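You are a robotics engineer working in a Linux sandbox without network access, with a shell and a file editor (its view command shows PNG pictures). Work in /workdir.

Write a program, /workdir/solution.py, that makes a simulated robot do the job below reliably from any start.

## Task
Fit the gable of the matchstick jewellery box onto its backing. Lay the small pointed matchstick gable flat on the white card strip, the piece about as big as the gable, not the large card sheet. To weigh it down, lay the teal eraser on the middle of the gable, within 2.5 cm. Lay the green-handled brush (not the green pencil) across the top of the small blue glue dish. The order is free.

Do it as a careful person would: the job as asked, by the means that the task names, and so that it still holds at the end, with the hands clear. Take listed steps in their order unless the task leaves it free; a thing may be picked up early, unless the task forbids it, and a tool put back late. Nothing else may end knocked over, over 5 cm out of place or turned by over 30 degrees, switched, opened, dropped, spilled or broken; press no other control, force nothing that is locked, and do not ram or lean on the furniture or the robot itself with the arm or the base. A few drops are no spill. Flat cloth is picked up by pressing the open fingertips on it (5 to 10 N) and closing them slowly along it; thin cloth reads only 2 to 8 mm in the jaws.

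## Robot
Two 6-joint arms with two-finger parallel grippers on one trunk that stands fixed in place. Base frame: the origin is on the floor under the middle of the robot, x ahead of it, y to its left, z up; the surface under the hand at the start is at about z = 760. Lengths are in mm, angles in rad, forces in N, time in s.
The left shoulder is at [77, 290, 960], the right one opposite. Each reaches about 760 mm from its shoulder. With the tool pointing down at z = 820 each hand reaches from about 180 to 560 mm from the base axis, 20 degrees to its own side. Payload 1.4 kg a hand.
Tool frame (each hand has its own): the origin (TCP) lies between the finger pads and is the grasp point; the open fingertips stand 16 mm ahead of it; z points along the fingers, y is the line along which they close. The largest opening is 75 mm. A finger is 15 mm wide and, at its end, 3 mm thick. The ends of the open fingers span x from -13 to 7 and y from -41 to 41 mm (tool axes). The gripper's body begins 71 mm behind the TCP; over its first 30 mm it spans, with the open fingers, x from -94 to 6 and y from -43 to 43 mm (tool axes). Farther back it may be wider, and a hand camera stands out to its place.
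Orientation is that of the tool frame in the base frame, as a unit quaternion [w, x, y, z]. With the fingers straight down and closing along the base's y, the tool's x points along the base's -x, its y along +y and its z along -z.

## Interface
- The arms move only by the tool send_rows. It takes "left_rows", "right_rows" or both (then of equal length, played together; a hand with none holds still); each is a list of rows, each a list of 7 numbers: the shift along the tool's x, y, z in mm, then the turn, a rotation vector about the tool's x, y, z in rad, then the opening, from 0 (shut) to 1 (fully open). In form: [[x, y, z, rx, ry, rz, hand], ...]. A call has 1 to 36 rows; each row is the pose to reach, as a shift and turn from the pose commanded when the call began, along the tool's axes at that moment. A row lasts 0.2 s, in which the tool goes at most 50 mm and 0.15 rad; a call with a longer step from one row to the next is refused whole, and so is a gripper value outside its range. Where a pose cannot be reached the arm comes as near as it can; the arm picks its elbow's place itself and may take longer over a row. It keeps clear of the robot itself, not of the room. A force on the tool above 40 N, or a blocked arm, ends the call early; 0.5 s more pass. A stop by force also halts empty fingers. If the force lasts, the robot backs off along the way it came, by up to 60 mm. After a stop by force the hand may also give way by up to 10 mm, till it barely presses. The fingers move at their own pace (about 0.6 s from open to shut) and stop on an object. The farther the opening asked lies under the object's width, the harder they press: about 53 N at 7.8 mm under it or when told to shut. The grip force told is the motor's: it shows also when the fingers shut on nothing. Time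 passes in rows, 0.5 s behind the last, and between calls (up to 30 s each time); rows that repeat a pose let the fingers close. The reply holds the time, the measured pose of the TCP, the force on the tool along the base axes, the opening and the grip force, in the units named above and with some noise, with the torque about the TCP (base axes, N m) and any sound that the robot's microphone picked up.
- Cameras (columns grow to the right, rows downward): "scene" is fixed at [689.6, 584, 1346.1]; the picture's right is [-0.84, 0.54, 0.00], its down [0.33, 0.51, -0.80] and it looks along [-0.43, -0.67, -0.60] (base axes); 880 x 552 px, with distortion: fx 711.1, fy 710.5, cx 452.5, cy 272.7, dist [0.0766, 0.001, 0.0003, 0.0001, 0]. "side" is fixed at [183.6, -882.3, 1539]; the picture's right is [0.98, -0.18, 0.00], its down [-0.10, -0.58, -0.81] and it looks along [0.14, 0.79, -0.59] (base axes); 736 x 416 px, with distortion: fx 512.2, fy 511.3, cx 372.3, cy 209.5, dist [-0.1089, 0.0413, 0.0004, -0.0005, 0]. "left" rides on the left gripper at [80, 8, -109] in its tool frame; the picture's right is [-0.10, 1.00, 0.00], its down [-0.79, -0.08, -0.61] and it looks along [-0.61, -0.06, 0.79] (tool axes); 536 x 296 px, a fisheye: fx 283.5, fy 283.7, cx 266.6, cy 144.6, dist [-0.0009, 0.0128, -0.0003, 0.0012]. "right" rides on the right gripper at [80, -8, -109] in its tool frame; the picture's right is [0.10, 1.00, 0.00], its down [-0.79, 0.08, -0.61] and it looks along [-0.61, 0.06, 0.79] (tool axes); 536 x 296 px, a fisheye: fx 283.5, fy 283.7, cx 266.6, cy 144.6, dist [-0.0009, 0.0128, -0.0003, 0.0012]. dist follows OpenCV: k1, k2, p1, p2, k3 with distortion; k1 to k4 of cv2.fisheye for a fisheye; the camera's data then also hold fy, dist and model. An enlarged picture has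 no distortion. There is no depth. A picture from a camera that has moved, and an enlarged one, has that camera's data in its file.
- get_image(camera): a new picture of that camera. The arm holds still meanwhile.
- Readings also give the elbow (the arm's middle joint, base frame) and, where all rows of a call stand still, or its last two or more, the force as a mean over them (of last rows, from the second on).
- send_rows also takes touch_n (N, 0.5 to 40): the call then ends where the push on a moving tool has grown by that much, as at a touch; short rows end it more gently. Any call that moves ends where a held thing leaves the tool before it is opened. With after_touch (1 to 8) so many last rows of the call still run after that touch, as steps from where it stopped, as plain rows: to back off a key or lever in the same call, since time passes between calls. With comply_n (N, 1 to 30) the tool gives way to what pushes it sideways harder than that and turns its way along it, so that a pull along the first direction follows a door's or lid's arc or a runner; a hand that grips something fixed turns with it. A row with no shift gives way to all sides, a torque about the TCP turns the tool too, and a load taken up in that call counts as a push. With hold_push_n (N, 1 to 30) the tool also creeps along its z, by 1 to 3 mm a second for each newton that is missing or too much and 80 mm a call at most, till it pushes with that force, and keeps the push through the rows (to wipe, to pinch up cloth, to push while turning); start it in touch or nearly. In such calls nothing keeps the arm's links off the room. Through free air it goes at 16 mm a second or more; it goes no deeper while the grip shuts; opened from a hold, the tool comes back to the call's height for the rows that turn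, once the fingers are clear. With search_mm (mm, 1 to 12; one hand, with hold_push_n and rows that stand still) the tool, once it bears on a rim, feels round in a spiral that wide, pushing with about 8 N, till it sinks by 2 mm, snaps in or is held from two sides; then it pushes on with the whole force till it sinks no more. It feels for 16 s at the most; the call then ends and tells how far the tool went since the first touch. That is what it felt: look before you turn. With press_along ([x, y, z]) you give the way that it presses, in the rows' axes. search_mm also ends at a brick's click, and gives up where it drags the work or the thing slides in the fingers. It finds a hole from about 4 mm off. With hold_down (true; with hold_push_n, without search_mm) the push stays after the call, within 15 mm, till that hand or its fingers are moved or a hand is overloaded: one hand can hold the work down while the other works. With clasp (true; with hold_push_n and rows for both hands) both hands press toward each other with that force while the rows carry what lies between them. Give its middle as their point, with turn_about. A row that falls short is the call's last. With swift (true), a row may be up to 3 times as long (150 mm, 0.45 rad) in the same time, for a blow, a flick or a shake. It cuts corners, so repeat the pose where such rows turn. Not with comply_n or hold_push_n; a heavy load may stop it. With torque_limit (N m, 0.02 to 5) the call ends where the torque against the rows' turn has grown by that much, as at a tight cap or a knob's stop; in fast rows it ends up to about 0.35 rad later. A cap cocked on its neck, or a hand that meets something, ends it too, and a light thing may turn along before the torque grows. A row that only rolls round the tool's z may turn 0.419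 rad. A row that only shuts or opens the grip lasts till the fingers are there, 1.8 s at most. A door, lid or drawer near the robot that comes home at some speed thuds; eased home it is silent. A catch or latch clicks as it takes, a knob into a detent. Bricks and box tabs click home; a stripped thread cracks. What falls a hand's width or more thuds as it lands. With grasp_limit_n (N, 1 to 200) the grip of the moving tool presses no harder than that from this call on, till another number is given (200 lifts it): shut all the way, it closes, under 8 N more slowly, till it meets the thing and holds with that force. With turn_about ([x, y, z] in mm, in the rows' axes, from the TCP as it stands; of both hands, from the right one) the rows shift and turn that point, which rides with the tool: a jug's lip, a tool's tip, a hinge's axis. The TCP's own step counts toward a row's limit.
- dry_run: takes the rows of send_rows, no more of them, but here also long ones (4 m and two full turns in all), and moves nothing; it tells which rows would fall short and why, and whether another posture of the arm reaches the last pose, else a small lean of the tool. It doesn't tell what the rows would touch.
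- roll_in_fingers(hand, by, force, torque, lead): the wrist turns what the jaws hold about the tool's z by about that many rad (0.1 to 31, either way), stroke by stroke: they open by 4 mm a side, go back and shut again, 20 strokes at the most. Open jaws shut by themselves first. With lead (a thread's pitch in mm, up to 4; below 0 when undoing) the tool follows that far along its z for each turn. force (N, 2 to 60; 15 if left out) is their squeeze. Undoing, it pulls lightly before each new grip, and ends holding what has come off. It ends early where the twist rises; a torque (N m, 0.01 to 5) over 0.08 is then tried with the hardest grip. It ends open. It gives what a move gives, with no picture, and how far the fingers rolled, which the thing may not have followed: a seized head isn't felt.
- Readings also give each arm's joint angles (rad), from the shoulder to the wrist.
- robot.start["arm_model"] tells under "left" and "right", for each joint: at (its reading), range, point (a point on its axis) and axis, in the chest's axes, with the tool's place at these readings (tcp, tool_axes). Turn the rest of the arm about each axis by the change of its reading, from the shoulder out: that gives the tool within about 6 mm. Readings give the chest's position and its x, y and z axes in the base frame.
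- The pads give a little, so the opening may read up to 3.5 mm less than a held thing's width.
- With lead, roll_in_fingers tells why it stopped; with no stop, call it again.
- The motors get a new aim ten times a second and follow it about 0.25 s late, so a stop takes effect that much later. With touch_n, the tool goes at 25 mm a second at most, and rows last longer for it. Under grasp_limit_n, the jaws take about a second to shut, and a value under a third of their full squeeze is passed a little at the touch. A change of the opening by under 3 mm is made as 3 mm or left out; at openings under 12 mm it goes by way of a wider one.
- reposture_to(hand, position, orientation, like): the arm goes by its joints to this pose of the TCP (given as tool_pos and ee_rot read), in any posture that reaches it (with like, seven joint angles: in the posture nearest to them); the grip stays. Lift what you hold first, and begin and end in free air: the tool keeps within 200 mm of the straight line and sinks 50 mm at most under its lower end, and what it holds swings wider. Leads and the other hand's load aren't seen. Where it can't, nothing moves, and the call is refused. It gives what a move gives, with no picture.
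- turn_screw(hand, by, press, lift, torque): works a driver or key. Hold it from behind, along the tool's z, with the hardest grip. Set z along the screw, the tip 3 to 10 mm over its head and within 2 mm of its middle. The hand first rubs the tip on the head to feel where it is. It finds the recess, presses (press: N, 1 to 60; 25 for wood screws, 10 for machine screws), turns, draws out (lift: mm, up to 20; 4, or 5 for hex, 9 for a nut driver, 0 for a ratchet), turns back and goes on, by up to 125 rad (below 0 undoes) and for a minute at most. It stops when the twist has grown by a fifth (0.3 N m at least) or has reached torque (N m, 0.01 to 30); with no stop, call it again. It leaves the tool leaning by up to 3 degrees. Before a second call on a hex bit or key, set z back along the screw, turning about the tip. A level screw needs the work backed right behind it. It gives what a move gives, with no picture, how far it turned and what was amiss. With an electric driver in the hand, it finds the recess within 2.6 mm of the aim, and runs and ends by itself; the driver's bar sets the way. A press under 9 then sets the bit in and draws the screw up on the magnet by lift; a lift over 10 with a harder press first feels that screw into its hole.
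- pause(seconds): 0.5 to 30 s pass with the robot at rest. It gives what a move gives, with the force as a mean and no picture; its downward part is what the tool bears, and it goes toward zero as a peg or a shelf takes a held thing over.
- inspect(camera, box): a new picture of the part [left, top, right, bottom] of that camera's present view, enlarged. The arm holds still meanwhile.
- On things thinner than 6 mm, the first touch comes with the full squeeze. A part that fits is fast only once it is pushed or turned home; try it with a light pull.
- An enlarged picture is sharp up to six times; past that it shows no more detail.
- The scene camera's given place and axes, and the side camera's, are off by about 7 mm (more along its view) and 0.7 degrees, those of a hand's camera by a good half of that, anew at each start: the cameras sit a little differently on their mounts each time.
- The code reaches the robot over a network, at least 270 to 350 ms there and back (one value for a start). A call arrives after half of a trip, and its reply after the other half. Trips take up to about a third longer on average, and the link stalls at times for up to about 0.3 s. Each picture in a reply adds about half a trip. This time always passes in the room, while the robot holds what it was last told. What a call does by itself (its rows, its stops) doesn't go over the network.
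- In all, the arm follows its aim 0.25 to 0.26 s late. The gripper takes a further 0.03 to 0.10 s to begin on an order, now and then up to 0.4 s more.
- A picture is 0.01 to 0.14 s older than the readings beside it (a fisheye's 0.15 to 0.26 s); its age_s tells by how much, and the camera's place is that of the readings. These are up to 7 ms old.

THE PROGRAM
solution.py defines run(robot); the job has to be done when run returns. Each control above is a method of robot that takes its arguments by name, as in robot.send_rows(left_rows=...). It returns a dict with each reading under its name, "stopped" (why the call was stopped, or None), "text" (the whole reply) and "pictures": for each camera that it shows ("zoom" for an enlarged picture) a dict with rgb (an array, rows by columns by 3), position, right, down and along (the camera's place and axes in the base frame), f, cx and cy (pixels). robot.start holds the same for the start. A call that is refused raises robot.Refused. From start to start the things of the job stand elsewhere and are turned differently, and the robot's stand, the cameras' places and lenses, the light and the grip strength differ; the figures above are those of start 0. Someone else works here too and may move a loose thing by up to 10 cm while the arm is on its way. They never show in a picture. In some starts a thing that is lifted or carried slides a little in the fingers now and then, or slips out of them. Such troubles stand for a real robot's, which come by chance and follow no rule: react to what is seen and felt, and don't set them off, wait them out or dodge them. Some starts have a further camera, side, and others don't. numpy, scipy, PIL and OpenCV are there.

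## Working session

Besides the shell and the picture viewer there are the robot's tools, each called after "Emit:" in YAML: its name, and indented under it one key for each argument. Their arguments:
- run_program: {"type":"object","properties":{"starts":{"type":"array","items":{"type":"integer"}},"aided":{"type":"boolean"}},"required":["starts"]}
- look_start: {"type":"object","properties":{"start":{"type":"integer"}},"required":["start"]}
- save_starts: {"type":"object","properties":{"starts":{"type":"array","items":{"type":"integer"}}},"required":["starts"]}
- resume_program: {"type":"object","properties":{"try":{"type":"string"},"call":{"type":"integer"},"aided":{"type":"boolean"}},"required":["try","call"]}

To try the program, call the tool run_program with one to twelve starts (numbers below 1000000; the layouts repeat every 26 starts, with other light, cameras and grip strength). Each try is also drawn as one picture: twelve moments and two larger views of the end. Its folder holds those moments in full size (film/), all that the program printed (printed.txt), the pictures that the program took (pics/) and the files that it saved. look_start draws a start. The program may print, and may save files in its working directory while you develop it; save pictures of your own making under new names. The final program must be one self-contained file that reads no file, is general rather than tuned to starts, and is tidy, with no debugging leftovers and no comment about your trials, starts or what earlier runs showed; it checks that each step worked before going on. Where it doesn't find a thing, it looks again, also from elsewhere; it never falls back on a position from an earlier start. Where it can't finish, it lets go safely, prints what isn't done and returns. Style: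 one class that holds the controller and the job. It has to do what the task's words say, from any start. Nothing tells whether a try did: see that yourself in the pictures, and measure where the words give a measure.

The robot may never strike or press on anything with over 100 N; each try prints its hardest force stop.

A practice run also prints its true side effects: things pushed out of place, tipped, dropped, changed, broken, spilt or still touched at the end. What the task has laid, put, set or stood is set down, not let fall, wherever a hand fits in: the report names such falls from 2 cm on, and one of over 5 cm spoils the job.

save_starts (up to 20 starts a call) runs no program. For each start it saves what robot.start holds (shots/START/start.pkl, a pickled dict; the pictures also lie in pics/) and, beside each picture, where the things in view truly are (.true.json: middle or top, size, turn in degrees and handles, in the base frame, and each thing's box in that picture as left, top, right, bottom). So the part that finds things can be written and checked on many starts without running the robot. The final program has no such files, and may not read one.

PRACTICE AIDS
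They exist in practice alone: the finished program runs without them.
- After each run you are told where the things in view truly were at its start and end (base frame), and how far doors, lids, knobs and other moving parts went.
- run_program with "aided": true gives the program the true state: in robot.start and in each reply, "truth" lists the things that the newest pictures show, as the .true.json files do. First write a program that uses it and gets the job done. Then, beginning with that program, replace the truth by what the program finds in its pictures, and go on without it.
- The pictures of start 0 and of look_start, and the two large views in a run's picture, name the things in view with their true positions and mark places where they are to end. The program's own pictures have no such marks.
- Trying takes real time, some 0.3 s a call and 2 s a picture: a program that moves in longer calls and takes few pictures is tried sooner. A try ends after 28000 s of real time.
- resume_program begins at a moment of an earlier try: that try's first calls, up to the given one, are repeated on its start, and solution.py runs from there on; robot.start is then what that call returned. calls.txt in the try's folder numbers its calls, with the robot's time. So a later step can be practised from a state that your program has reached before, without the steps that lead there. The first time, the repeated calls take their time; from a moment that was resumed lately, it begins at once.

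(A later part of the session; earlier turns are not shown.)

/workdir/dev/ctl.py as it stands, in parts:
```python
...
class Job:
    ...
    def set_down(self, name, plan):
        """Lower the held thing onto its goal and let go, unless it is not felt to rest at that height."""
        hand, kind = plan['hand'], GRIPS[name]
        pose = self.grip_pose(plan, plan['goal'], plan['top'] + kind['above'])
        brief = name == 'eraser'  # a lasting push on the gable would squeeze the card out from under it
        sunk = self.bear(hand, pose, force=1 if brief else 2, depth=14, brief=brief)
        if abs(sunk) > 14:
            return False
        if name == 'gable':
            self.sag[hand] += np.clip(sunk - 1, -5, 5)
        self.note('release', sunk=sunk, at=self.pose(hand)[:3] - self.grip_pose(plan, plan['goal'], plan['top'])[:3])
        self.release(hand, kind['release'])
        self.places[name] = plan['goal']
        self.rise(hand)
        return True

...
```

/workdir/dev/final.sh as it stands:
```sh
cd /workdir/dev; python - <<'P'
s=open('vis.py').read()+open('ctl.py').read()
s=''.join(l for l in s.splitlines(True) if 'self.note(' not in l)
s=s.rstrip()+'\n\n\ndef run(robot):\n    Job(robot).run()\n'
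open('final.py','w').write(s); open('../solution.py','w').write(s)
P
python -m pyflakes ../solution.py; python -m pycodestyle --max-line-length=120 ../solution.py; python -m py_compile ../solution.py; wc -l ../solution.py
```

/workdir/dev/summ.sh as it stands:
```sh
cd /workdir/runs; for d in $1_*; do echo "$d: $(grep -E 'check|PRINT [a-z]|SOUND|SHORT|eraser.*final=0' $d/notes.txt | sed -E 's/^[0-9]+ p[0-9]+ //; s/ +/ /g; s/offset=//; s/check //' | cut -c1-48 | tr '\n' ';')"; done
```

```bash
cd /workdir/dev; sh summ.sh 043 | cut -c1-520; cd ../runs; for s in 305; do cut -c1-112 043_start$s/notes.txt | awk '/check brush/{f=1} f' | grep -E 'plan|release|spot card|check (gable|eraser)|find' | head -40; done; for s in 123 303; do grep -B3 -A1 'no longer' 043_start$s/notes.txt | cut -c1-90; done
```

```text
043_start118: brush [ 0.2 1.6 13. ];plan eraser left grip=[0. 0. 0.] opening=42.0 pi;gable [ 1.8 -0.8 90. ];eraser [ 1.3 2.3 -87. ];brush [-0.9 1.2 37. ];gable [ 1.5 -2.7 88. ];eraser [ 2.3 2.2 -86. ];
043_start123: brush [-2.2 -4. 57. ];PRINT gable: the gable is no longer under the ha;gable [ -2.5 8.3 -89. ];eraser [ 0.8 2.9 -90. ];brush [ -1.9 -10.1 81. ];gable [ -2.6 7.3 -90. ];eraser [ 1.3 2.9 -90. ];
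043_start125: brush [ 0.1 2.1 -153. ];gable [ -2.4 4.2 -89. ];eraser [-1.3 -2.4 93. ];brush [ -1.2 1.6 -129. ];gable [ -1.9 3.7 -89. ];eraser [ 0.1 -3.5 93. ];
043_start303: brush [ 2. 2.1 -26. ];PRINT gable: the gable is no longer under the ha;gable [ 2. 5.3 -91. ];eraser [ 0.2 -7.1 90. ];brush [ 1.6 1.9 -2. ];eraser [ 1.3 -6.2 89.4];
043_start305: PRINT brush: the brush is no longer under the ha;brush [ -0.3 1.5 -168. ];gable [ 1.2 11.9 -88. ];eraser [ 0.1 -3. -90. ];brush [ -2.9 -0.3 -144. ];gable [ 1.7 11.9 -88. ];plan eraser left grip=[ 0. 0. 180.] opening=42.0;gable [ -0.6 2.5 -88. ];eraser [ 0. 0.5 -86. ];brush [ -2.5 -1.4 -120. ];eraser [ 0. 0.5 -86. ];
043_start324: brush [ -0.1 5.1 -107. ];PRINT gable: the gable is not in the fingers;gable [ 3.3 4.5 90. ];eraser [ -2.4 -5.2 -91. ];brush [ -1.9 6. -83. ];gable [ 3.5 3.3 90.7];eraser [ -2.7 -4.1 -90.7];
117 p20 plan gable left grip=[ 5.8  0.9 90. ] opening=64.0 pitch=0.0 cost=0.62 goal=[395.7  92.5 -84. ] top=760.
120 p22 plan gable left grip=[ 5.8  0.9 90. ] opening=64.0 pitch=0.0 cost=0.54 goal=[395.7  92.5 -84. ] top=760.
152 p28 spot card 25 score=0.85 by=[3.1 1.2 1. ]
158 p29 spot card 15 score=0.76 by=[-1.9 -2.8 -1. ]
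165 p29 release sunk=2.3 at=[ 0.4 -0.3 -0.8]
173 p30 spot card 45 score=0.86 by=[ 0.2 -8.1 -1. ]
173 p30 check gable offset=[  1.2  11.9 -88. ]
173 p30 plan eraser left grip=[  0.   0. 180.] opening=42.0 pitch=0.0 cost=2.52 goal=[398.7  92.5 187. ] top=763
230 p35 release sunk=3.0 at=[-1.6  1.   1.9]
236 p36 check eraser offset=[  0.1  -3.  -90. ]
251 p38 spot card 45 score=0.8 by=[-0.9  1.1  0. ]
251 p38 check gable offset=[  1.7  11.9 -88. ]
251 p38 plan eraser left grip=[  0.   0. 180.] opening=42.0 pitch=0.0 cost=2.24 goal=[400.   0. 180.] top=760.0 
311 p41 release sunk=0.0 at=[ 0.1 -1.2  4.1]
315 p41 plan gable left grip=[ 5.8  0.9 90. ] opening=64.0 pitch=0.0 cost=0.06 goal=[397.3  84.  -85. ] top=760.
346 p47 spot card 25 score=0.85 by=[-1.5  0.1  0. ]
358 p48 spot card 15 score=0.8 by=[-1.  -0.4 -2. ]
365 p48 release sunk=1.01 at=[-0.5 -0.7 -0.7]
373 p49 spot card 45 score=0.8 by=[ 0.9 -2.5  0. ]
373 p49 check gable offset=[ -0.6   2.5 -88. ]
373 p49 plan eraser left grip=[  0.   0. 180.] opening=42.0 pitch=0.0 cost=0.15 goal=[395.3  81.  185. ] top=763
424 p54 release sunk=2.5 at=[ 0.3 -0.3  2.1]
431 p55 check eraser offset=[  0.    0.5 -86. ]
447 p57 spot card 45 score=0.58 by=[-1.4  2.1  1. ]
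447 p57 spot card 130 score=0.36 by=[-7.4 49.5  7. ]
447 p58 find card score=0.46 place=[ 264. -174.   89.]
447 p59 find card score=0.62 place=[211. 157.  -1.]
451 p60 check eraser offset=[  0.    0.5 -86. ]
94 p20 spot gable 130 score=0.88 by=[1.  0.2 0. ]
94 p21 level left misfit=0.1 seen=0.99 lean=[-0.1 -0.2] z=0.93
101 p22 spot gable 25 score=-0.0 by=[ 0.  0. -9.]
101 p22 PRINT gable: the gable is no longer under the hand
108 p23 find gable score=0.82 place=[279. -21. 261.]
98 p17 spot gable 130 score=0.89 by=[-0.9 -0.4 -0.2]
98 p18 level right misfit=0.09 seen=1.0 lean=[-0.1 -0.1] z=2.72
104 p19 spot gable 25 score=0.23 by=[ 25.7 -22.6  23. ]
104 p19 PRINT gable: the gable is no longer under the hand
114 p20 find gable score=0.81 place=[257. -19. 345.]
```

```bash
cd /workdir; awk '$2>=157 && $2<=166' runs/043_start305/calls.txt; awk '$1>=158 && $1<=165' runs/043_start305/notes.txt | cut -c1-90; cat > solution.py <<'P'
import numpy as np
def run(robot):
    def say(tag,r): print(tag,r['clock'],np.round(r['left_tool_pos'],1),r['left_opening'],r['left_wrist_force'][2])
    o=40/75
    r=robot.send_rows(left_rows=[[0,0,z,0,0,0,o] for z in (2.5,5,7.5,10,10)],touch_n=15); say('down',r)
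    r=robot.send_rows(left_rows=[[0]*6+[o]]*4,hold_push_n=1); say('push',r)
    r=robot.send_rows(left_rows=[[0,0,-4,0,0,0,o]]*2); say('back',r)
    r=robot.send_rows(left_rows=[[0,0,0,0,0,0,64/75]]*6); say('open',r)
    r=robot.send_rows(left_rows=[[0,0,-z,0,0,0,64/75] for z in (22,44,65,65)]); say('rise',r)
P
```

```text
109 158.1 s send_rows
110 158.4 s get_image
111 160.8 s send_rows
112 162.4 s send_rows
113 164.1 s send_rows
114 165.4 s send_rows
158 p29 held gable score=0.9 by=[0. 0. 0.]
158 p29 spot card 15 score=0.76 by=[-1.9 -2.8 -1. ]
162 p29 bear before=-1.4 now=[-1.3  0.3 -2.2  0.2] force=4.0
164 p29 bear before=-2.2 now=[-0.8  0.3 -2.3  0.1] force=5.2
165 p29 release sunk=2.3 at=[ 0.4 -0.3 -0.8]
```

Emit:
resume_program:
  try: "043_start305"
  call: 110

```text
start 305: the program ran to its end; ended at 168 s after 5 calls; force stops 0; side effects: none; picture: runs/044_start305/film.png
truly, at the start (base frame, mm): matchstick gable middle [289.0, 63.0, 762.0], turned -114.0 degrees; card strip middle [400.0, 100.0, 760.0], its own corners [[364.0, 114.0, 760.0], [368.0, 77.0, 760.0], [436.0, 85.0, 760.0], [432.0, 122.0, 760.0]], 100% lying open; eraser middle [433.0, 233.0, 766.0], turned -90.0 degrees; glue brush middle [315.0, -67.0, 764.0], turned 15.0 degrees; glue dish middle [496.0, -132.0, 773.0], turned -46.0 degrees; match middle [516.0, 301.0, 761.0], turned -66.0 degrees; match middle [530.0, 290.0, 761.0], turned -71.0 degrees; match middle [526.0, 306.0, 764.0], turned 33.0 degrees; match middle [556.0, 274.0, 761.0], turned -43.0 degrees; match middle [536.0, 318.0, 761.0], turned 113.0 degrees; match middle [521.0, 336.0, 761.0], turned -92.0 degrees; match middle [536.0, 323.0, 764.0], turned 7.0 degrees; match middle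 [574.0, 290.0, 761.0], turned 106.0 degrees; match middle [587.0, 274.0, 761.0], turned -114.0 degrees; match middle [533.0, 351.0, 761.0], turned -79.0 degrees; match middle [578.0, 297.0, 764.0], turned 84.0 degrees
truly, at the end (base frame, mm): matchstick gable middle [400.0, 100.0, 762.0], turned -94.0 degrees; card strip middle [400.0, 100.0, 760.0], its own corners [[364.0, 114.0, 760.0], [368.0, 77.0, 760.0], [436.0, 85.0, 760.0], [432.0, 122.0, 760.0]], 100% lying open; eraser middle [433.0, 233.0, 766.0], turned -90.0 degrees; glue brush middle [497.0, -133.0, 790.0], turned 93.0 degrees; glue dish middle [496.0, -132.0, 773.0], turned -46.0 degrees; long matchstick panel middle [588.0, 62.0, 763.0], turned -90.0 degrees; match middle [530.0, 290.0, 761.0], turned -71.0 degrees; match middle [516.0, 301.0, 761.0], turned -66.0 degrees; match middle [556.0, 274.0, 761.0], turned -43.0 degrees; match middle [526.0, 306.0, 764.0], turned 33.0 degrees; match middle [587.0, 274.0, 761.0], turned -114.0 degrees; match middle [536.0, 318.0, 761.0], turned 113.0 degrees; match middle [574.0, 290.0, 761.0], turned 106.0 degrees; match middle [536.0, 323.0, 764.0], turned 7.0 degrees; match middle [521.0, 336.0, 761.0], turned -92.0 degrees; match middle [578.0, 297.0, 764.0], turned 84.0 degrees
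down 160.5 [403.5  86.5 781.7] 49.5 1.4
push 162.2 [403.3  86.7 778.9] 49.5 2.7
back 163.5 [402.9  86.7 779.3] 49.5 2.1
open 165.8 [402.9  87.  779.2] 63.6 1.7
rise 167.5 [396.3  90.9 833.4] 63.6 -1.9
```

```bash
cd /workdir/dev; python - <<'P'
s=open('ctl.py').read()
def rep(a,b):
    global s
    assert s.count(a)==1,a
    s=s.replace(a,b)
rep("brief = name == 'eraser'  # a lasting push","brief = name != 'brush'  # a lasting push")
rep("self.sag[hand] += np.clip(sunk - 1, -5, 5)","self.sag[hand] += np.clip(sunk, -5, 5)")
open('ctl.py','w').write(s)
P
sh final.sh 2>&1 | tail -1; cp final.py final_045.py; awk 'length>120' ../solution.py; grep -n -i -E 'note\(|pickle|open\(|truth|debug' ../solution.py; md5sum ../solution.py
```

```text
1027 ../solution.py
f90b0a8d25e9daed6f649570bf04ab8c  ../solution.py
```

Emit:
run_program:
  starts: [127,128,129,130,131,132,133,134,135,136,137,138]

```text
start 127: the program ran to its end; ended at 274 s after 196 calls; force stops 0; side effects: none; picture: runs/045_start127/film.png
truly, at the start (base frame, mm): matchstick gable middle [400.0, -124.0, 762.0], turned 55.0 degrees; card strip middle [450.0, 100.0, 760.0], its own corners [[414.0, 114.0, 760.0], [418.0, 77.0, 760.0], [486.0, 85.0, 760.0], [482.0, 122.0, 760.0]], 100% lying open; eraser middle [453.0, 32.0, 766.0], turned -90.0 degrees; glue brush middle [439.0, -29.0, 764.0], turned 7.0 degrees; glue dish middle [558.0, -123.0, 773.0], turned -28.0 degrees; long matchstick panel middle [638.0, 62.0, 763.0], turned -90.0 degrees; match middle [576.0, 306.0, 764.0], turned 33.0 degrees; match middle [606.0, 274.0, 761.0], turned -43.0 degrees; match middle [586.0, 323.0, 764.0], turned 7.0 degrees; match middle [566.0, 376.0, 761.0], turned -88.0 degrees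; varnish brush middle [652.0, -344.0, 766.0], turned -4.0 degrees; match middle [586.0, 365.0, 764.0], turned 65.0 degrees; match middle [613.0, 336.0, 764.0], turned 23.0 degrees; match middle [630.0, 313.0, 761.0], turned -38.0 degrees; match middle [585.0, 374.0, 764.0], turned 64.0 degrees; match middle [632.0, 322.0, 764.0], turned -4.0 degrees
truly, at the end (base frame, mm): matchstick gable middle [446.0, 102.0, 762.0], turned 84.0 degrees; card strip middle [450.0, 100.0, 760.0], its own corners [[414.0, 114.0, 760.0], [419.0, 77.0, 760.0], [486.0, 85.0, 760.0], [482.0, 122.0, 760.0]], 100% lying open; eraser middle [445.0, 101.0, 769.0], turned 7.0 degrees; glue brush middle [558.0, -126.0, 790.0], turned 60.0 degrees; glue dish middle [558.0, -123.0, 773.0], turned -27.0 degrees; match middle [566.0, 376.0, 761.0], turned -88.0 degrees; match middle [566.0, 301.0, 761.0], turned -66.0 degrees; match middle [571.0, 336.0, 761.0], turned -92.0 degrees; match middle [576.0, 306.0, 764.0], turned 33.0 degrees; match middle [583.0, 351.0, 761.0], turned -79.0 degrees; match middle [580.0, 290.0, 761.0], turned -71.0 degrees; match middle [585.0, 374.0, 764.0], turned 64.0 degrees; match middle [586.0, 365.0, 764.0], turned 65.0 degrees; match middle [586.0, 323.0, 764.0], turned 7.0 degrees; match middle [586.0, 318.0, 761.0], turned 113.0 degrees; match middle [594.0, 377.0, 761.0], turned 94.0 degrees
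truly, parts that move: blue matchbox tray slides from 0 (shut) to 40 (open) mm: 0 at the start, 0 to 0 on the way, 0 at the end; tweezer leg turns from 0 (shut) to 4 (open) degrees: -0 at the start, -0 to -0 on the way, -0 at the end
brush: the brush is no longer under the hand
Done: the brush on the dish.
Done: the gable on the card.
Done: the eraser on the gable.

start 128: the program ran to its end; ended at 268 s after 184 calls; force stops 0; side effects: none; picture: runs/045_start128/film.png
truly, at the start (base frame, mm): matchstick gable middle [293.0, 46.0, 762.0], turned 84.0 degrees; card strip middle [400.0, 100.0, 760.0], its own corners [[364.0, 114.0, 760.0], [368.0, 78.0, 760.0], [436.0, 86.0, 760.0], [432.0, 122.0, 760.0]], 100% lying open; eraser middle [387.0, 250.0, 766.0], turned -90.0 degrees; glue brush middle [360.0, -123.0, 764.0], turned -128.0 degrees; glue dish middle [582.0, -135.0, 773.0], turned -109.0 degrees; match middle [516.0, 301.0, 761.0], turned -66.0 degrees; match middle [530.0, 290.0, 761.0], turned -71.0 degrees; match middle [526.0, 306.0, 764.0], turned 33.0 degrees; match middle [521.0, 336.0, 761.0], turned -92.0 degrees; match middle [556.0, 274.0, 761.0], turned -43.0 degrees; match middle [536.0, 323.0, 764.0], turned 7.0 degrees; match middle [516.0, 376.0, 761.0], turned -88.0 degrees; match middle [587.0, 274.0, 761.0], turned -114.0 degrees; match middle [582.0, 322.0, 764.0], turned -4.0 degrees; long matchstick panel middle [588.0, 62.0, 763.0], turned -90.0 degrees; tweezers middle [632.0, 263.0, 764.0], turned 93.0 degrees
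truly, at the end (base frame, mm): matchstick gable middle [404.0, 104.0, 762.0], turned 86.0 degrees; card strip middle [402.0, 100.0, 760.0], its own corners [[366.0, 114.0, 760.0], [371.0, 77.0, 760.0], [438.0, 85.0, 760.0], [434.0, 122.0, 760.0]], 100% lying open; eraser middle [402.0, 100.0, 769.0], turned -175.0 degrees; glue brush middle [590.0, -131.0, 790.0], turned -153.0 degrees; glue dish middle [582.0, -135.0, 773.0], turned -109.0 degrees; match middle [516.0, 376.0, 761.0], turned -88.0 degrees; match middle [516.0, 301.0, 761.0], turned -66.0 degrees; match middle [521.0, 336.0, 761.0], turned -92.0 degrees; match middle [526.0, 306.0, 764.0], turned 33.0 degrees; match middle [533.0, 351.0, 761.0], turned -79.0 degrees; match middle [536.0, 323.0, 764.0], turned 7.0 degrees; match middle [530.0, 290.0, 761.0], turned -71.0 degrees; match middle [536.0, 365.0, 764.0], turned 65.0 degrees; match middle [535.0, 374.0, 764.0], turned 65.0 degrees; match middle [536.0, 319.0, 761.0], turned 113.0 degrees; match middle [544.0, 377.0, 761.0], turned 94.0 degrees
truly, parts that move: blue matchbox tray slides from 0 (shut) to 40 (open) mm: 0 at the start, 0 to 0 on the way, 0 at the end
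brush: the brush is no longer under the hand
Done: the brush on the dish.
Done: the gable on the card.
Done: the eraser on the gable.

start 129: the program ran to its end; ended at 243 s after 161 calls; force stops 0; side effects: none; picture: runs/045_start129/film.png
truly, at the start (base frame, mm): matchstick gable middle [383.0, 20.0, 762.0], turned 171.0 degrees; card strip middle [400.0, 150.0, 760.0], its own corners [[364.0, 164.0, 760.0], [369.0, 127.0, 760.0], [436.0, 135.0, 760.0], [432.0, 172.0, 760.0]], 100% lying open; eraser middle [471.0, 241.0, 766.0], turned -90.0 degrees; glue brush middle [313.0, -88.0, 764.0], turned 149.0 degrees; glue dish middle [558.0, -176.0, 773.0], turned 122.0 degrees; match middle [516.0, 351.0, 761.0], turned -66.0 degrees; match middle [530.0, 340.0, 761.0], turned -71.0 degrees; match middle [526.0, 356.0, 764.0], turned 33.0 degrees; match middle [556.0, 324.0, 761.0], turned -43.0 degrees; match middle [536.0, 368.0, 761.0], turned 113.0 degrees; long matchstick panel middle [588.0, 112.0, 763.0], turned -90.0 degrees; match middle [521.0, 386.0, 761.0], turned -92.0 degrees; match middle [536.0, 373.0, 764.0], turned 7.0 degrees; varnish brush middle [602.0, -294.0, 766.0], turned -4.0 degrees; match middle [574.0, 340.0, 761.0], turned 106.0 degrees; match middle [587.0, 324.0, 761.0], turned -114.0 degrees
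truly, at the end (base frame, mm): matchstick gable middle [397.0, 151.0, 762.0], turned -94.0 degrees; card strip middle [400.0, 150.0, 760.0], its own corners [[364.0, 164.0, 760.0], [368.0, 127.0, 760.0], [436.0, 135.0, 760.0], [431.0, 172.0, 760.0]], 100% lying open; eraser middle [402.0, 153.0, 769.0], turned -172.0 degrees; glue brush middle [563.0, -181.0, 790.0], turned 120.0 degrees; glue dish middle [558.0, -176.0, 773.0], turned 122.0 degrees; match middle [516.0, 351.0, 761.0], turned -66.0 degrees; match middle [526.0, 356.0, 764.0], turned 33.0 degrees; match middle [521.0, 386.0, 761.0], turned -92.0 degrees; match middle [530.0, 340.0, 761.0], turned -71.0 degrees; match middle [516.0, 426.0, 761.0], turned -88.0 degrees; match middle [536.0, 368.0, 761.0], turned 113.0 degrees; match middle [536.0, 373.0, 764.0], turned 7.0 degrees; match middle [533.0, 401.0, 761.0], turned -79.0 degrees; match middle [536.0, 415.0, 764.0], turned 65.0 degrees; match middle [535.0, 424.0, 764.0], turned 64.0 degrees; match middle [556.0, 324.0, 761.0], turned -43.0 degrees
truly, parts that move: tweezer leg turns from 0 (shut) to 4 (open) degrees: -0 at the start, -0 to -0 on the way, -0 at the end
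Done: the brush on the dish.
Done: the gable on the card.
Done: the eraser on the gable.

start 130: the program ran to its end; ended at 312 s after 223 calls; force stops 0; side effects: none; picture: runs/045_start130/film.png
truly, at the start (base frame, mm): matchstick gable middle [337.0, -10.0, 762.0], turned 124.0 degrees; card strip middle [400.0, 100.0, 760.0], its own corners [[364.0, 114.0, 760.0], [368.0, 77.0, 760.0], [436.0, 85.0, 760.0], [432.0, 122.0, 760.0]], 100% lying open; eraser middle [403.0, 249.0, 766.0], turned -90.0 degrees; glue brush middle [341.0, -133.0, 764.0], turned 137.0 degrees; glue dish middle [496.0, -140.0, 773.0], turned 27.0 degrees; match middle [516.0, 301.0, 761.0], turned -66.0 degrees; match middle [530.0, 290.0, 761.0], turned -71.0 degrees; match middle [526.0, 306.0, 764.0], turned 33.0 degrees; long matchstick panel middle [588.0, 62.0, 763.0], turned -90.0 degrees; match middle [556.0, 274.0, 761.0], turned -43.0 degrees; match middle [536.0, 318.0, 761.0], turned 113.0 degrees; match middle [521.0, 336.0, 761.0], turned -92.0 degrees; match middle [536.0, 323.0, 764.0], turned 7.0 degrees; match middle [574.0, 290.0, 761.0], turned 106.0 degrees; match middle [587.0, 274.0, 761.0], turned -114.0 degrees; match middle [578.0, 297.0, 764.0], turned 84.0 degrees
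truly, at the end (base frame, mm): matchstick gable middle [401.0, 102.0, 762.0], turned 85.0 degrees; card strip middle [400.0, 99.0, 760.0], its own corners [[364.0, 114.0, 760.0], [368.0, 77.0, 760.0], [436.0, 85.0, 760.0], [431.0, 122.0, 760.0]], 100% lying open; eraser middle [397.0, 96.0, 769.0], turned -177.0 degrees; glue brush middle [497.0, -142.0, 790.0], turned 136.0 degrees; glue dish middle [496.0, -140.0, 773.0], turned 27.0 degrees; match middle [516.0, 376.0, 761.0], turned -88.0 degrees; match middle [516.0, 301.0, 761.0], turned -66.0 degrees; match middle [521.0, 336.0, 761.0], turned -92.0 degrees; match middle [526.0, 306.0, 764.0], turned 33.0 degrees; match middle [533.0, 351.0, 761.0], turned -79.0 degrees; match middle [536.0, 323.0, 764.0], turned 7.0 degrees; match middle [530.0, 290.0, 761.0], turned -71.0 degrees; match middle [536.0, 365.0, 764.0], turned 65.0 degrees; match middle [535.0, 374.0, 764.0], turned 64.0 degrees; match middle [536.0, 318.0, 761.0], turned 113.0 degrees; match middle [544.0, 377.0, 761.0], turned 94.0 degrees
gable: the gable is not in the fingers
eraser: the eraser is not in the fingers
Done: the brush on the dish.
Done: the gable on the card.
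Done: the eraser on the gable.

start 131: the program ran to its end; ended at 240 s after 168 calls; force stops 0; side effects: none; picture: runs/045_start131/film.png
truly, at the start (base frame, mm): matchstick gable middle [299.0, -75.0, 762.0], turned -77.0 degrees; card strip middle [400.0, 100.0, 760.0], its own corners [[364.0, 114.0, 760.0], [368.0, 77.0, 760.0], [436.0, 85.0, 760.0], [432.0, 122.0, 760.0]], 100% lying open; eraser middle [435.0, 230.0, 766.0], turned -90.0 degrees; glue brush middle [385.0, -215.0, 764.0], turned 132.0 degrees; glue dish middle [572.0, -182.0, 773.0], turned -180.0 degrees; long matchstick panel middle [588.0, 62.0, 763.0], turned -90.0 degrees; match middle [516.0, 301.0, 761.0], turned -66.0 degrees; match middle [530.0, 290.0, 761.0], turned -71.0 degrees; match middle [526.0, 306.0, 764.0], turned 33.0 degrees; match middle [556.0, 274.0, 761.0], turned -43.0 degrees; match middle [536.0, 318.0, 761.0], turned 113.0 degrees; match middle [536.0, 323.0, 764.0], turned 7.0 degrees; match middle [521.0, 336.0, 761.0], turned -92.0 degrees; match middle [574.0, 290.0, 761.0], turned 106.0 degrees; match middle [587.0, 274.0, 761.0], turned -114.0 degrees; match middle [578.0, 297.0, 764.0], turned 84.0 degrees
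truly, at the end (base frame, mm): matchstick gable middle [397.0, 101.0, 762.0], turned -98.0 degrees; card strip middle [400.0, 101.0, 760.0], its own corners [[364.0, 116.0, 760.0], [369.0, 79.0, 760.0], [436.0, 87.0, 760.0], [432.0, 123.0, 760.0]], 100% lying open; eraser middle [401.0, 101.0, 769.0], turned -175.0 degrees; glue brush middle [578.0, -182.0, 790.0], turned -179.0 degrees; glue dish middle [572.0, -182.0, 773.0], turned -180.0 degrees; match middle [516.0, 376.0, 761.0], turned -88.0 degrees; match middle [516.0, 301.0, 761.0], turned -66.0 degrees; match middle [521.0, 336.0, 761.0], turned -92.0 degrees; match middle [526.0, 306.0, 764.0], turned 33.0 degrees; match middle [533.0, 351.0, 761.0], turned -79.0 degrees; match middle [536.0, 323.0, 764.0], turned 7.0 degrees; match middle [530.0, 290.0, 761.0], turned -71.0 degrees; match middle [536.0, 365.0, 764.0], turned 65.0 degrees; match middle [535.0, 374.0, 764.0], turned 64.0 degrees; match middle [536.0, 318.0, 761.0], turned 113.0 degrees; match middle [544.0, 377.0, 761.0], turned 94.0 degrees
Done: the brush on the dish.
Done: the gable on the card.
Done: the eraser on the gable.

start 132: the program ran to its end; ended at 325 s after 235 calls; force stops 0; side effects: none; picture: runs/045_start132/film.png
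truly, at the start (base frame, mm): matchstick gable middle [282.0, 0.0, 762.0], turned -103.0 degrees; card strip middle [400.0, 150.0, 760.0], its own corners [[364.0, 164.0, 760.0], [369.0, 127.0, 760.0], [436.0, 135.0, 760.0], [432.0, 172.0, 760.0]], 100% lying open; eraser middle [463.0, 304.0, 766.0], turned -90.0 degrees; glue brush middle [424.0, 28.0, 764.0], turned 163.0 degrees; glue dish middle [562.0, -172.0, 773.0], turned -36.0 degrees; long matchstick panel middle [588.0, 112.0, 763.0], turned -90.0 degrees; match middle [516.0, 351.0, 761.0], turned -66.0 degrees; match middle [530.0, 340.0, 761.0], turned -71.0 degrees; match middle [526.0, 356.0, 764.0], turned 33.0 degrees; match middle [556.0, 324.0, 761.0], turned -43.0 degrees; match middle [536.0, 368.0, 761.0], turned 113.0 degrees; match middle [521.0, 386.0, 761.0], turned -92.0 degrees; match middle [536.0, 373.0, 764.0], turned 7.0 degrees; varnish brush middle [602.0, -294.0, 766.0], turned -4.0 degrees; match middle [574.0, 340.0, 761.0], turned 106.0 degrees; match middle [587.0, 324.0, 761.0], turned -114.0 degrees
truly, at the end (base frame, mm): matchstick gable middle [404.0, 149.0, 762.0], turned -96.0 degrees; card strip middle [403.0, 150.0, 760.0], its own corners [[367.0, 164.0, 760.0], [371.0, 127.0, 760.0], [438.0, 135.0, 760.0], [434.0, 172.0, 760.0]], 100% lying open; eraser middle [400.0, 153.0, 769.0], turned 8.0 degrees; glue brush middle [573.0, -171.0, 790.0], turned 164.0 degrees; glue dish middle [562.0, -172.0, 773.0], turned -36.0 degrees; match middle [516.0, 351.0, 761.0], turned -66.0 degrees; match middle [526.0, 356.0, 764.0], turned 33.0 degrees; match middle [521.0, 386.0, 761.0], turned -92.0 degrees; match middle [530.0, 340.0, 761.0], turned -71.0 degrees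; match middle [516.0, 426.0, 761.0], turned -88.0 degrees; match middle [536.0, 368.0, 761.0], turned 113.0 degrees; match middle [536.0, 373.0, 764.0], turned 7.0 degrees; match middle [533.0, 401.0, 761.0], turned -79.0 degrees; match middle [536.0, 415.0, 764.0], turned 65.0 degrees; match middle [535.0, 424.0, 764.0], turned 64.0 degrees; match middle [552.0, 387.0, 761.0], turned 91.0 degrees
eraser: the eraser is no longer under the hand
eraser: the eraser is not in the fingers
eraser: the eraser is not in the fingers
Done: the brush on the dish.
Done: the gable on the card.
Done: the eraser on the gable.

start 133: the program ran to its end; ended at 429 s after 286 calls; force stops 0; side effects: none; picture: runs/045_start133/film.png
truly, at the start (base frame, mm): matchstick gable middle [286.0, -121.0, 762.0], turned -142.0 degrees; card strip middle [400.0, 100.0, 760.0], its own corners [[364.0, 114.0, 760.0], [368.0, 77.0, 760.0], [436.0, 85.0, 760.0], [432.0, 122.0, 760.0]], 100% lying open; eraser middle [399.0, 202.0, 766.0], turned -90.0 degrees; glue brush middle [376.0, -223.0, 764.0], turned 32.0 degrees; glue dish middle [561.0, -116.0, 773.0], turned 22.0 degrees; long matchstick panel middle [588.0, 62.0, 763.0], turned -90.0 degrees; match middle [516.0, 301.0, 761.0], turned -66.0 degrees; match middle [530.0, 290.0, 761.0], turned -71.0 degrees; match middle [526.0, 306.0, 764.0], turned 33.0 degrees; match middle [556.0, 274.0, 761.0], turned -43.0 degrees; match middle [536.0, 318.0, 761.0], turned 113.0 degrees; match middle [536.0, 323.0, 764.0], turned 7.0 degrees; match middle [521.0, 336.0, 761.0], turned -92.0 degrees; varnish brush middle [602.0, -344.0, 766.0], turned -4.0 degrees; match middle [574.0, 290.0, 761.0], turned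 106.0 degrees; match middle [587.0, 274.0, 761.0], turned -114.0 degrees
truly, at the end (base frame, mm): matchstick gable middle [403.0, 100.0, 762.0], turned 87.0 degrees; card strip middle [404.0, 104.0, 760.0], its own corners [[368.0, 117.0, 760.0], [373.0, 80.0, 760.0], [440.0, 90.0, 760.0], [435.0, 127.0, 760.0]], 100% lying open; eraser middle [399.0, 98.0, 769.0], turned -169.0 degrees; glue brush middle [565.0, -113.0, 790.0], turned 30.0 degrees; glue dish middle [561.0, -116.0, 773.0], turned 22.0 degrees; match middle [516.0, 301.0, 761.0], turned -66.0 degrees; match middle [516.0, 376.0, 761.0], turned -88.0 degrees; match middle [521.0, 336.0, 761.0], turned -92.0 degrees; match middle [526.0, 306.0, 764.0], turned 33.0 degrees; match middle [533.0, 351.0, 761.0], turned -79.0 degrees; match middle [530.0, 290.0, 761.0], turned -71.0 degrees; match middle [536.0, 323.0, 764.0], turned 7.0 degrees; match middle [536.0, 318.0, 761.0], turned 113.0 degrees; match middle [536.0, 365.0, 764.0], turned 65.0 degrees; match middle [535.0, 374.0, 764.0], turned 64.0 degrees; match middle [544.0, 377.0, 761.0], turned 94.0 degrees
gable: the gable is no longer under the hand
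eraser: the eraser is not in the fingers
Done: the brush on the dish.
Done: the gable on the card.
Done: the eraser on the gable.

start 134: the program ran to its end; ended at 297 s after 188 calls; force stops 0; side effects: none; picture: runs/045_start134/film.png
truly, at the start (base frame, mm): matchstick gable middle [294.0, -84.0, 762.0], turned -58.0 degrees; card strip middle [400.0, 100.0, 760.0], its own corners [[364.0, 114.0, 760.0], [368.0, 78.0, 760.0], [436.0, 86.0, 760.0], [432.0, 122.0, 760.0]], 100% lying open; eraser middle [349.0, 163.0, 766.0], turned -90.0 degrees; glue brush middle [346.0, -127.0, 764.0], turned 90.0 degrees; glue dish middle [513.0, -104.0, 773.0], turned 57.0 degrees; varnish brush middle [602.0, -344.0, 766.0], turned -4.0 degrees; paint brush middle [596.0, -393.0, 765.0], turned 7.0 degrees; long matchstick panel middle [588.0, 62.0, 763.0], turned -90.0 degrees; match middle [516.0, 301.0, 761.0], turned -66.0 degrees; match middle [530.0, 290.0, 761.0], turned -71.0 degrees; match middle [526.0, 306.0, 764.0], turned 33.0 degrees; match middle [556.0, 274.0, 761.0], turned -43.0 degrees; match middle [536.0, 319.0, 761.0], turned 113.0 degrees; match middle [521.0, 336.0, 761.0], turned -92.0 degrees; match middle [536.0, 323.0, 764.0], turned 7.0 degrees; match middle [574.0, 290.0, 761.0], turned 106.0 degrees
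truly, at the end (base frame, mm): matchstick gable middle [396.0, 101.0, 762.0], turned -96.0 degrees; card strip middle [400.0, 99.0, 760.0], its own corners [[364.0, 114.0, 760.0], [368.0, 77.0, 760.0], [436.0, 84.0, 760.0], [432.0, 121.0, 760.0]], 100% lying open; eraser middle [395.0, 103.0, 769.0], turned -172.0 degrees; glue brush middle [517.0, -106.0, 790.0], turned 131.0 degrees; glue dish middle [513.0, -104.0, 773.0], turned 57.0 degrees; match middle [516.0, 376.0, 761.0], turned -88.0 degrees; match middle [516.0, 301.0, 761.0], turned -66.0 degrees; match middle [521.0, 336.0, 761.0], turned -92.0 degrees; match middle [526.0, 306.0, 764.0], turned 33.0 degrees; match middle [533.0, 351.0, 761.0], turned -79.0 degrees; match middle [536.0, 323.0, 764.0], turned 7.0 degrees; match middle [536.0, 365.0, 764.0], turned 65.0 degrees; match middle [535.0, 374.0, 764.0], turned 65.0 degrees; match middle [530.0, 290.0, 761.0], turned -71.0 degrees; match middle [536.0, 319.0, 761.0], turned 113.0 degrees; match middle [544.0, 377.0, 761.0], turned 94.0 degrees
Done: the brush on the dish.
Done: the gable on the card.
Done: the eraser on the gable.

start 135: the program ran to its end; ended at 286 s after 194 calls; force stops 0; side effects: none; picture: runs/045_start135/film.png
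truly, at the start (base frame, mm): matchstick gable middle [247.0, -120.0, 762.0], turned 42.0 degrees; card strip middle [350.0, 50.0, 760.0], its own corners [[314.0, 64.0, 760.0], [318.0, 28.0, 760.0], [386.0, 36.0, 760.0], [382.0, 72.0, 760.0]], 100% lying open; eraser middle [351.0, 211.0, 766.0], turned -90.0 degrees; glue brush middle [348.0, -218.0, 764.0], turned 101.0 degrees; glue dish middle [528.0, -178.0, 773.0], turned -118.0 degrees; varnish brush middle [552.0, -394.0, 766.0], turned -4.0 degrees; long matchstick panel middle [538.0, 12.0, 763.0], turned -90.0 degrees; match middle [466.0, 251.0, 761.0], turned -66.0 degrees; match middle [480.0, 240.0, 761.0], turned -71.0 degrees; match middle [476.0, 256.0, 764.0], turned 33.0 degrees; paint brush middle [546.0, -443.0, 765.0], turned 7.0 degrees; match middle [506.0, 224.0, 761.0], turned -43.0 degrees; match middle [486.0, 269.0, 761.0], turned 113.0 degrees; match middle [471.0, 286.0, 761.0], turned -92.0 degrees; match middle [486.0, 273.0, 764.0], turned 7.0 degrees; match middle [524.0, 240.0, 761.0], turned 106.0 degrees
truly, at the end (base frame, mm): matchstick gable middle [352.0, 49.0, 762.0], turned 87.0 degrees; card strip middle [350.0, 48.0, 760.0], its own corners [[314.0, 63.0, 760.0], [319.0, 26.0, 760.0], [386.0, 34.0, 760.0], [382.0, 71.0, 760.0]], 100% lying open; eraser middle [349.0, 45.0, 769.0], turned -173.0 degrees; glue brush middle [531.0, -180.0, 790.0], turned 119.0 degrees; glue dish middle [528.0, -178.0, 773.0], turned -118.0 degrees; match middle [466.0, 326.0, 761.0], turned -88.0 degrees; match middle [471.0, 286.0, 761.0], turned -92.0 degrees; match middle [485.0, 324.0, 764.0], turned 65.0 degrees; match middle [486.0, 315.0, 764.0], turned 65.0 degrees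; match middle [483.0, 301.0, 761.0], turned -79.0 degrees; match middle [466.0, 251.0, 761.0], turned -66.0 degrees; match middle [476.0, 256.0, 764.0], turned 33.0 degrees; match middle [494.0, 327.0, 761.0], turned 94.0 degrees; match middle [486.0, 273.0, 764.0], turned 7.0 degrees; matchbox middle [495.0, 395.0, 767.0], turned 8.0 degrees; match middle [486.0, 269.0, 761.0], turned 113.0 degrees
truly, parts that move: blue matchbox tray slides from 0 (shut) to 40 (open) mm: 0 at the start, 0 to 0 on the way, 0 at the end
gable: the gable is no longer under the hand
Done: the brush on the dish.
Done: the gable on the card.
Done: the eraser on the gable.

start 136: the program ran to its end; ended at 229 s after 160 calls; force stops 0; side effects: none; picture: runs/045_start136/film.png
truly, at the start (base frame, mm): matchstick gable middle [447.0, 41.0, 762.0], turned -91.0 degrees; card strip middle [400.0, 150.0, 760.0], its own corners [[364.0, 164.0, 760.0], [369.0, 127.0, 760.0], [436.0, 135.0, 760.0], [432.0, 172.0, 760.0]], 100% lying open; eraser middle [442.0, 310.0, 766.0], turned -90.0 degrees; glue brush middle [318.0, -94.0, 764.0], turned 112.0 degrees; glue dish middle [553.0, -39.0, 773.0], turned 90.0 degrees; long matchstick panel middle [588.0, 112.0, 763.0], turned -90.0 degrees; match middle [516.0, 351.0, 761.0], turned -66.0 degrees; match middle [530.0, 340.0, 761.0], turned -71.0 degrees; match middle [526.0, 356.0, 764.0], turned 33.0 degrees; match middle [556.0, 324.0, 761.0], turned -43.0 degrees; match middle [536.0, 368.0, 761.0], turned 113.0 degrees; match middle [536.0, 373.0, 764.0], turned 7.0 degrees; match middle [521.0, 386.0, 761.0], turned -92.0 degrees; match middle [574.0, 340.0, 761.0], turned 106.0 degrees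; match middle [587.0, 324.0, 761.0], turned -114.0 degrees; match middle [578.0, 347.0, 764.0], turned 84.0 degrees
truly, at the end (base frame, mm): matchstick gable middle [396.0, 150.0, 762.0], turned -96.0 degrees; card strip middle [400.0, 150.0, 760.0], its own corners [[364.0, 164.0, 760.0], [368.0, 128.0, 760.0], [436.0, 135.0, 760.0], [432.0, 172.0, 760.0]], 100% lying open; eraser middle [397.0, 153.0, 769.0], turned -172.0 degrees; glue brush middle [550.0, -39.0, 790.0], turned 48.0 degrees; glue dish middle [552.0, -39.0, 773.0], turned 90.0 degrees; match middle [516.0, 351.0, 761.0], turned -66.0 degrees; match middle [526.0, 356.0, 764.0], turned 33.0 degrees; match middle [521.0, 386.0, 761.0], turned -92.0 degrees; match middle [530.0, 340.0, 761.0], turned -71.0 degrees; match middle [516.0, 426.0, 761.0], turned -88.0 degrees; match middle [536.0, 368.0, 761.0], turned 113.0 degrees; match middle [536.0, 373.0, 764.0], turned 7.0 degrees; match middle [533.0, 401.0, 761.0], turned -79.0 degrees; match middle [536.0, 415.0, 764.0], turned 65.0 degrees; match middle [535.0, 424.0, 764.0], turned 64.0 degrees; match middle [552.0, 387.0, 761.0], turned 91.0 degrees
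truly, parts that move: tweezer leg turns from 0 (shut) to 4 (open) degrees: -0 at the start, -0 to -0 on the way, -0 at the end
Done: the brush on the dish.
Done: the gable on the card.
Done: the eraser on the gable.

start 137: the program ran to its end; ended at 294 s after 203 calls; force stops 0; side effects: none; picture: runs/045_start137/film.png
truly, at the start (base frame, mm): matchstick gable middle [304.0, -57.0, 762.0], turned 94.0 degrees; card strip middle [400.0, 100.0, 760.0], its own corners [[364.0, 114.0, 760.0], [368.0, 77.0, 760.0], [436.0, 85.0, 760.0], [432.0, 122.0, 760.0]], 100% lying open; eraser middle [455.0, 64.0, 766.0], turned -90.0 degrees; glue brush middle [436.0, -41.0, 764.0], turned -9.0 degrees; glue dish middle [517.0, -130.0, 773.0], turned -135.0 degrees; long matchstick panel middle [588.0, 62.0, 763.0], turned -90.0 degrees; match middle [516.0, 301.0, 761.0], turned -66.0 degrees; match middle [530.0, 290.0, 761.0], turned -71.0 degrees; match middle [526.0, 306.0, 764.0], turned 33.0 degrees; match middle [556.0, 274.0, 761.0], turned -43.0 degrees; match middle [536.0, 323.0, 764.0], turned 7.0 degrees; match middle [587.0, 274.0, 761.0], turned -114.0 degrees; varnish brush middle [602.0, -344.0, 766.0], turned -4.0 degrees; match middle [578.0, 297.0, 764.0], turned 84.0 degrees; match middle [580.0, 313.0, 761.0], turned -38.0 degrees; match middle [516.0, 376.0, 761.0], turned -88.0 degrees
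truly, at the end (base frame, mm): matchstick gable middle [395.0, 99.0, 762.0], turned 82.0 degrees; card strip middle [399.0, 100.0, 760.0], its own corners [[363.0, 114.0, 760.0], [367.0, 78.0, 760.0], [434.0, 86.0, 760.0], [430.0, 123.0, 760.0]], 100% lying open; eraser middle [409.0, 94.0, 769.0], turned 2.0 degrees; glue brush middle [513.0, -129.0, 790.0], turned -42.0 degrees; glue dish middle [517.0, -130.0, 773.0], turned -135.0 degrees; match middle [516.0, 301.0, 761.0], turned -66.0 degrees; match middle [516.0, 376.0, 761.0], turned -88.0 degrees; match middle [521.0, 336.0, 761.0], turned -92.0 degrees; match middle [526.0, 306.0, 764.0], turned 33.0 degrees; match middle [533.0, 351.0, 761.0], turned -79.0 degrees; match middle [530.0, 290.0, 761.0], turned -71.0 degrees; match middle [536.0, 323.0, 764.0], turned 7.0 degrees; match middle [536.0, 318.0, 761.0], turned 113.0 degrees; match middle [536.0, 365.0, 764.0], turned 65.0 degrees; match middle [535.0, 374.0, 764.0], turned 64.0 degrees; match middle [544.0, 377.0, 761.0], turned 94.0 degrees
truly, parts that move: blue matchbox tray slides from 0 (shut) to 40 (open) mm: 0 at the start, 0 to 0 on the way, 0 at the end; tweezer leg turns from 0 (shut) to 4 (open) degrees: -0 at the start, -0 to -0 on the way, -0 at the end
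eraser: the eraser is not in the fingers
eraser: the eraser is not in the fingers
Done: the brush on the dish.
Done: the gable on the card.
Done: the eraser on the gable.

start 138: the program ran to its end; ended at 253 s after 174 calls; force stops 0; side effects: none; picture: runs/045_start138/film.png
truly, at the start (base frame, mm): matchstick gable middle [299.0, -88.0, 762.0], turned 81.0 degrees; card strip middle [400.0, 50.0, 760.0], its own corners [[364.0, 64.0, 760.0], [368.0, 28.0, 760.0], [436.0, 36.0, 760.0], [432.0, 72.0, 760.0]], 100% lying open; eraser middle [459.0, 188.0, 766.0], turned -90.0 degrees; glue brush middle [350.0, -208.0, 764.0], turned -14.0 degrees; glue dish middle [619.0, -259.0, 773.0], turned -45.0 degrees; match middle [516.0, 251.0, 761.0], turned -66.0 degrees; match middle [530.0, 240.0, 761.0], turned -71.0 degrees; long matchstick panel middle [588.0, 12.0, 763.0], turned -90.0 degrees; match middle [526.0, 256.0, 764.0], turned 33.0 degrees; match middle [556.0, 224.0, 761.0], turned -43.0 degrees; match middle [536.0, 269.0, 761.0], turned 113.0 degrees; match middle [521.0, 286.0, 761.0], turned -92.0 degrees; match middle [536.0, 273.0, 764.0], turned 7.0 degrees; match middle [587.0, 224.0, 761.0], turned -114.0 degrees; match middle [533.0, 301.0, 761.0], turned -79.0 degrees; match middle [551.0, 287.0, 761.0], turned 91.0 degrees
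truly, at the end (base frame, mm): matchstick gable middle [404.0, 49.0, 762.0], turned 83.0 degrees; card strip middle [400.0, 50.0, 760.0], its own corners [[364.0, 65.0, 760.0], [368.0, 28.0, 760.0], [436.0, 35.0, 760.0], [432.0, 72.0, 760.0]], 100% lying open; eraser middle [400.0, 48.0, 769.0], turned -177.0 degrees; glue brush middle [618.0, -259.0, 790.0], turned 1.0 degrees; glue dish middle [619.0, -259.0, 773.0], turned -45.0 degrees; match middle [516.0, 326.0, 761.0], turned -88.0 degrees; match middle [521.0, 286.0, 761.0], turned -92.0 degrees; match middle [516.0, 251.0, 761.0], turned -66.0 degrees; match middle [535.0, 324.0, 764.0], turned 65.0 degrees; match middle [536.0, 315.0, 764.0], turned 65.0 degrees; match middle [533.0, 301.0, 761.0], turned -79.0 degrees; match middle [526.0, 256.0, 764.0], turned 33.0 degrees; match middle [544.0, 327.0, 761.0], turned 94.0 degrees; match middle [536.0, 273.0, 764.0], turned 7.0 degrees; match middle [536.0, 269.0, 761.0], turned 113.0 degrees; matchbox middle [545.0, 395.0, 767.0], turned 8.0 degrees
Done: the brush on the dish.
Done: the gable on the card.
Done: the eraser on the gable.
```

View /workdir/runs/045_start137/film.png

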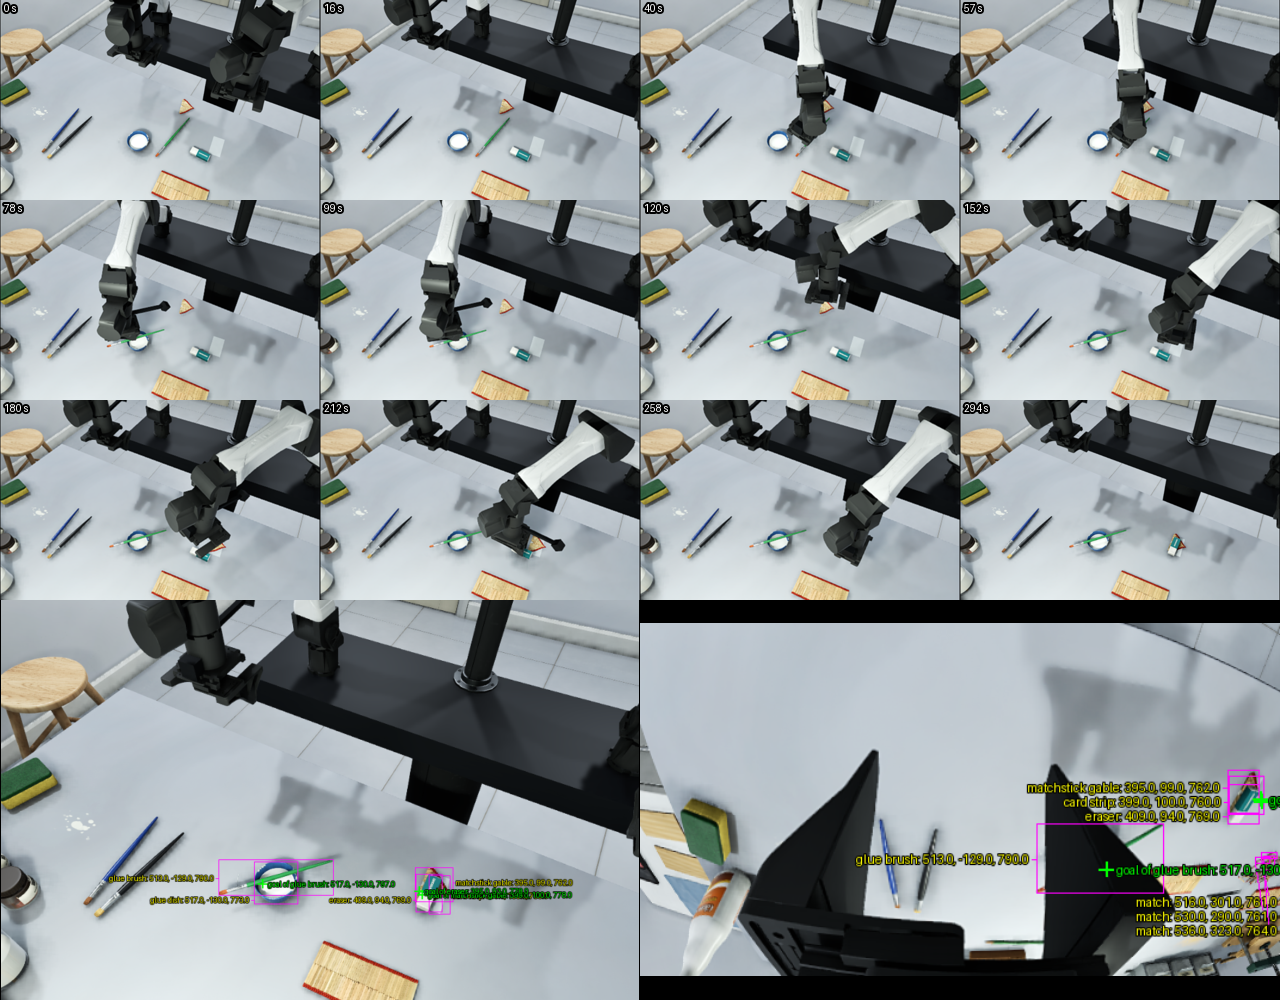

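```bash
cd /workdir/runs; for s in 132 137; do echo "== $s"; awk '$2>=150' 045_start$s/calls.txt | awk '{printf "%s%s ", int($2), substr($4,1,1)}'; echo; done; md5sum ../solution.py 045_start138/solution.py
```

```text
== 132
150s 150g 151d 154s 155s 157s 158s 158g 161s 162s 165s 167s 167g 168d 168d 170s 170g 171d 174s 175s 177s 178s 178g 180s 181s 182s 183s 185s 185g 188s 189s 191s 192s 193s 194s 196s 197s 198s 199s 200s 204s 205s 207s 208s 209s 212s 214s 214g 215d 217s 219s 219g 219d 222s 224s 226s 227s 227g 229s 229g 232s 234s 235s 236s 238s 239s 242s 244s 247s 250s 252s 253s 256s 256g 257d 260s 261s 261g 262d 263s 265s 266s 266g 267s 268g 271s 272s 274s 275s 276s 277s 281s 282s 283s 286s 288s 289s 289g 291s 292s 293s 295s 295g 297s 299s 300s 302s 304s 306s 306g 309s 312s 312g 315s 318s 319s 319g 321s 321g 324s 
== 137
151s 153s 153g 156s 157s 157g 159s 160s 162s 163s 164s 165s 166g 168s 169s 171s 173s 175s 177s 177g 178d 180s 181s 181g 182d 185s 186s 188s 189s 190s 191g 192s 194s 195s 195g 198s 200s 201s 203s 204s 205s 206s 210s 211s 213s 216s 218s 222s 224s 225s 228s 229g 232s 233s 234g 235d 236s 236g 237d 239s 240s 242s 242g 243s 244g 247s 249s 250s 251s 253s 254s 258s 260s 262s 264s 267s 267g 270s 272s 272g 276s 278s 278g 282s 285s 286s 286g 288s 289s 290g 293s 
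f90b0a8d25e9daed6f649570bf04ab8c  ../solution.py
f90b0a8d25e9daed6f649570bf04ab8c  045_start138/solution.py
```

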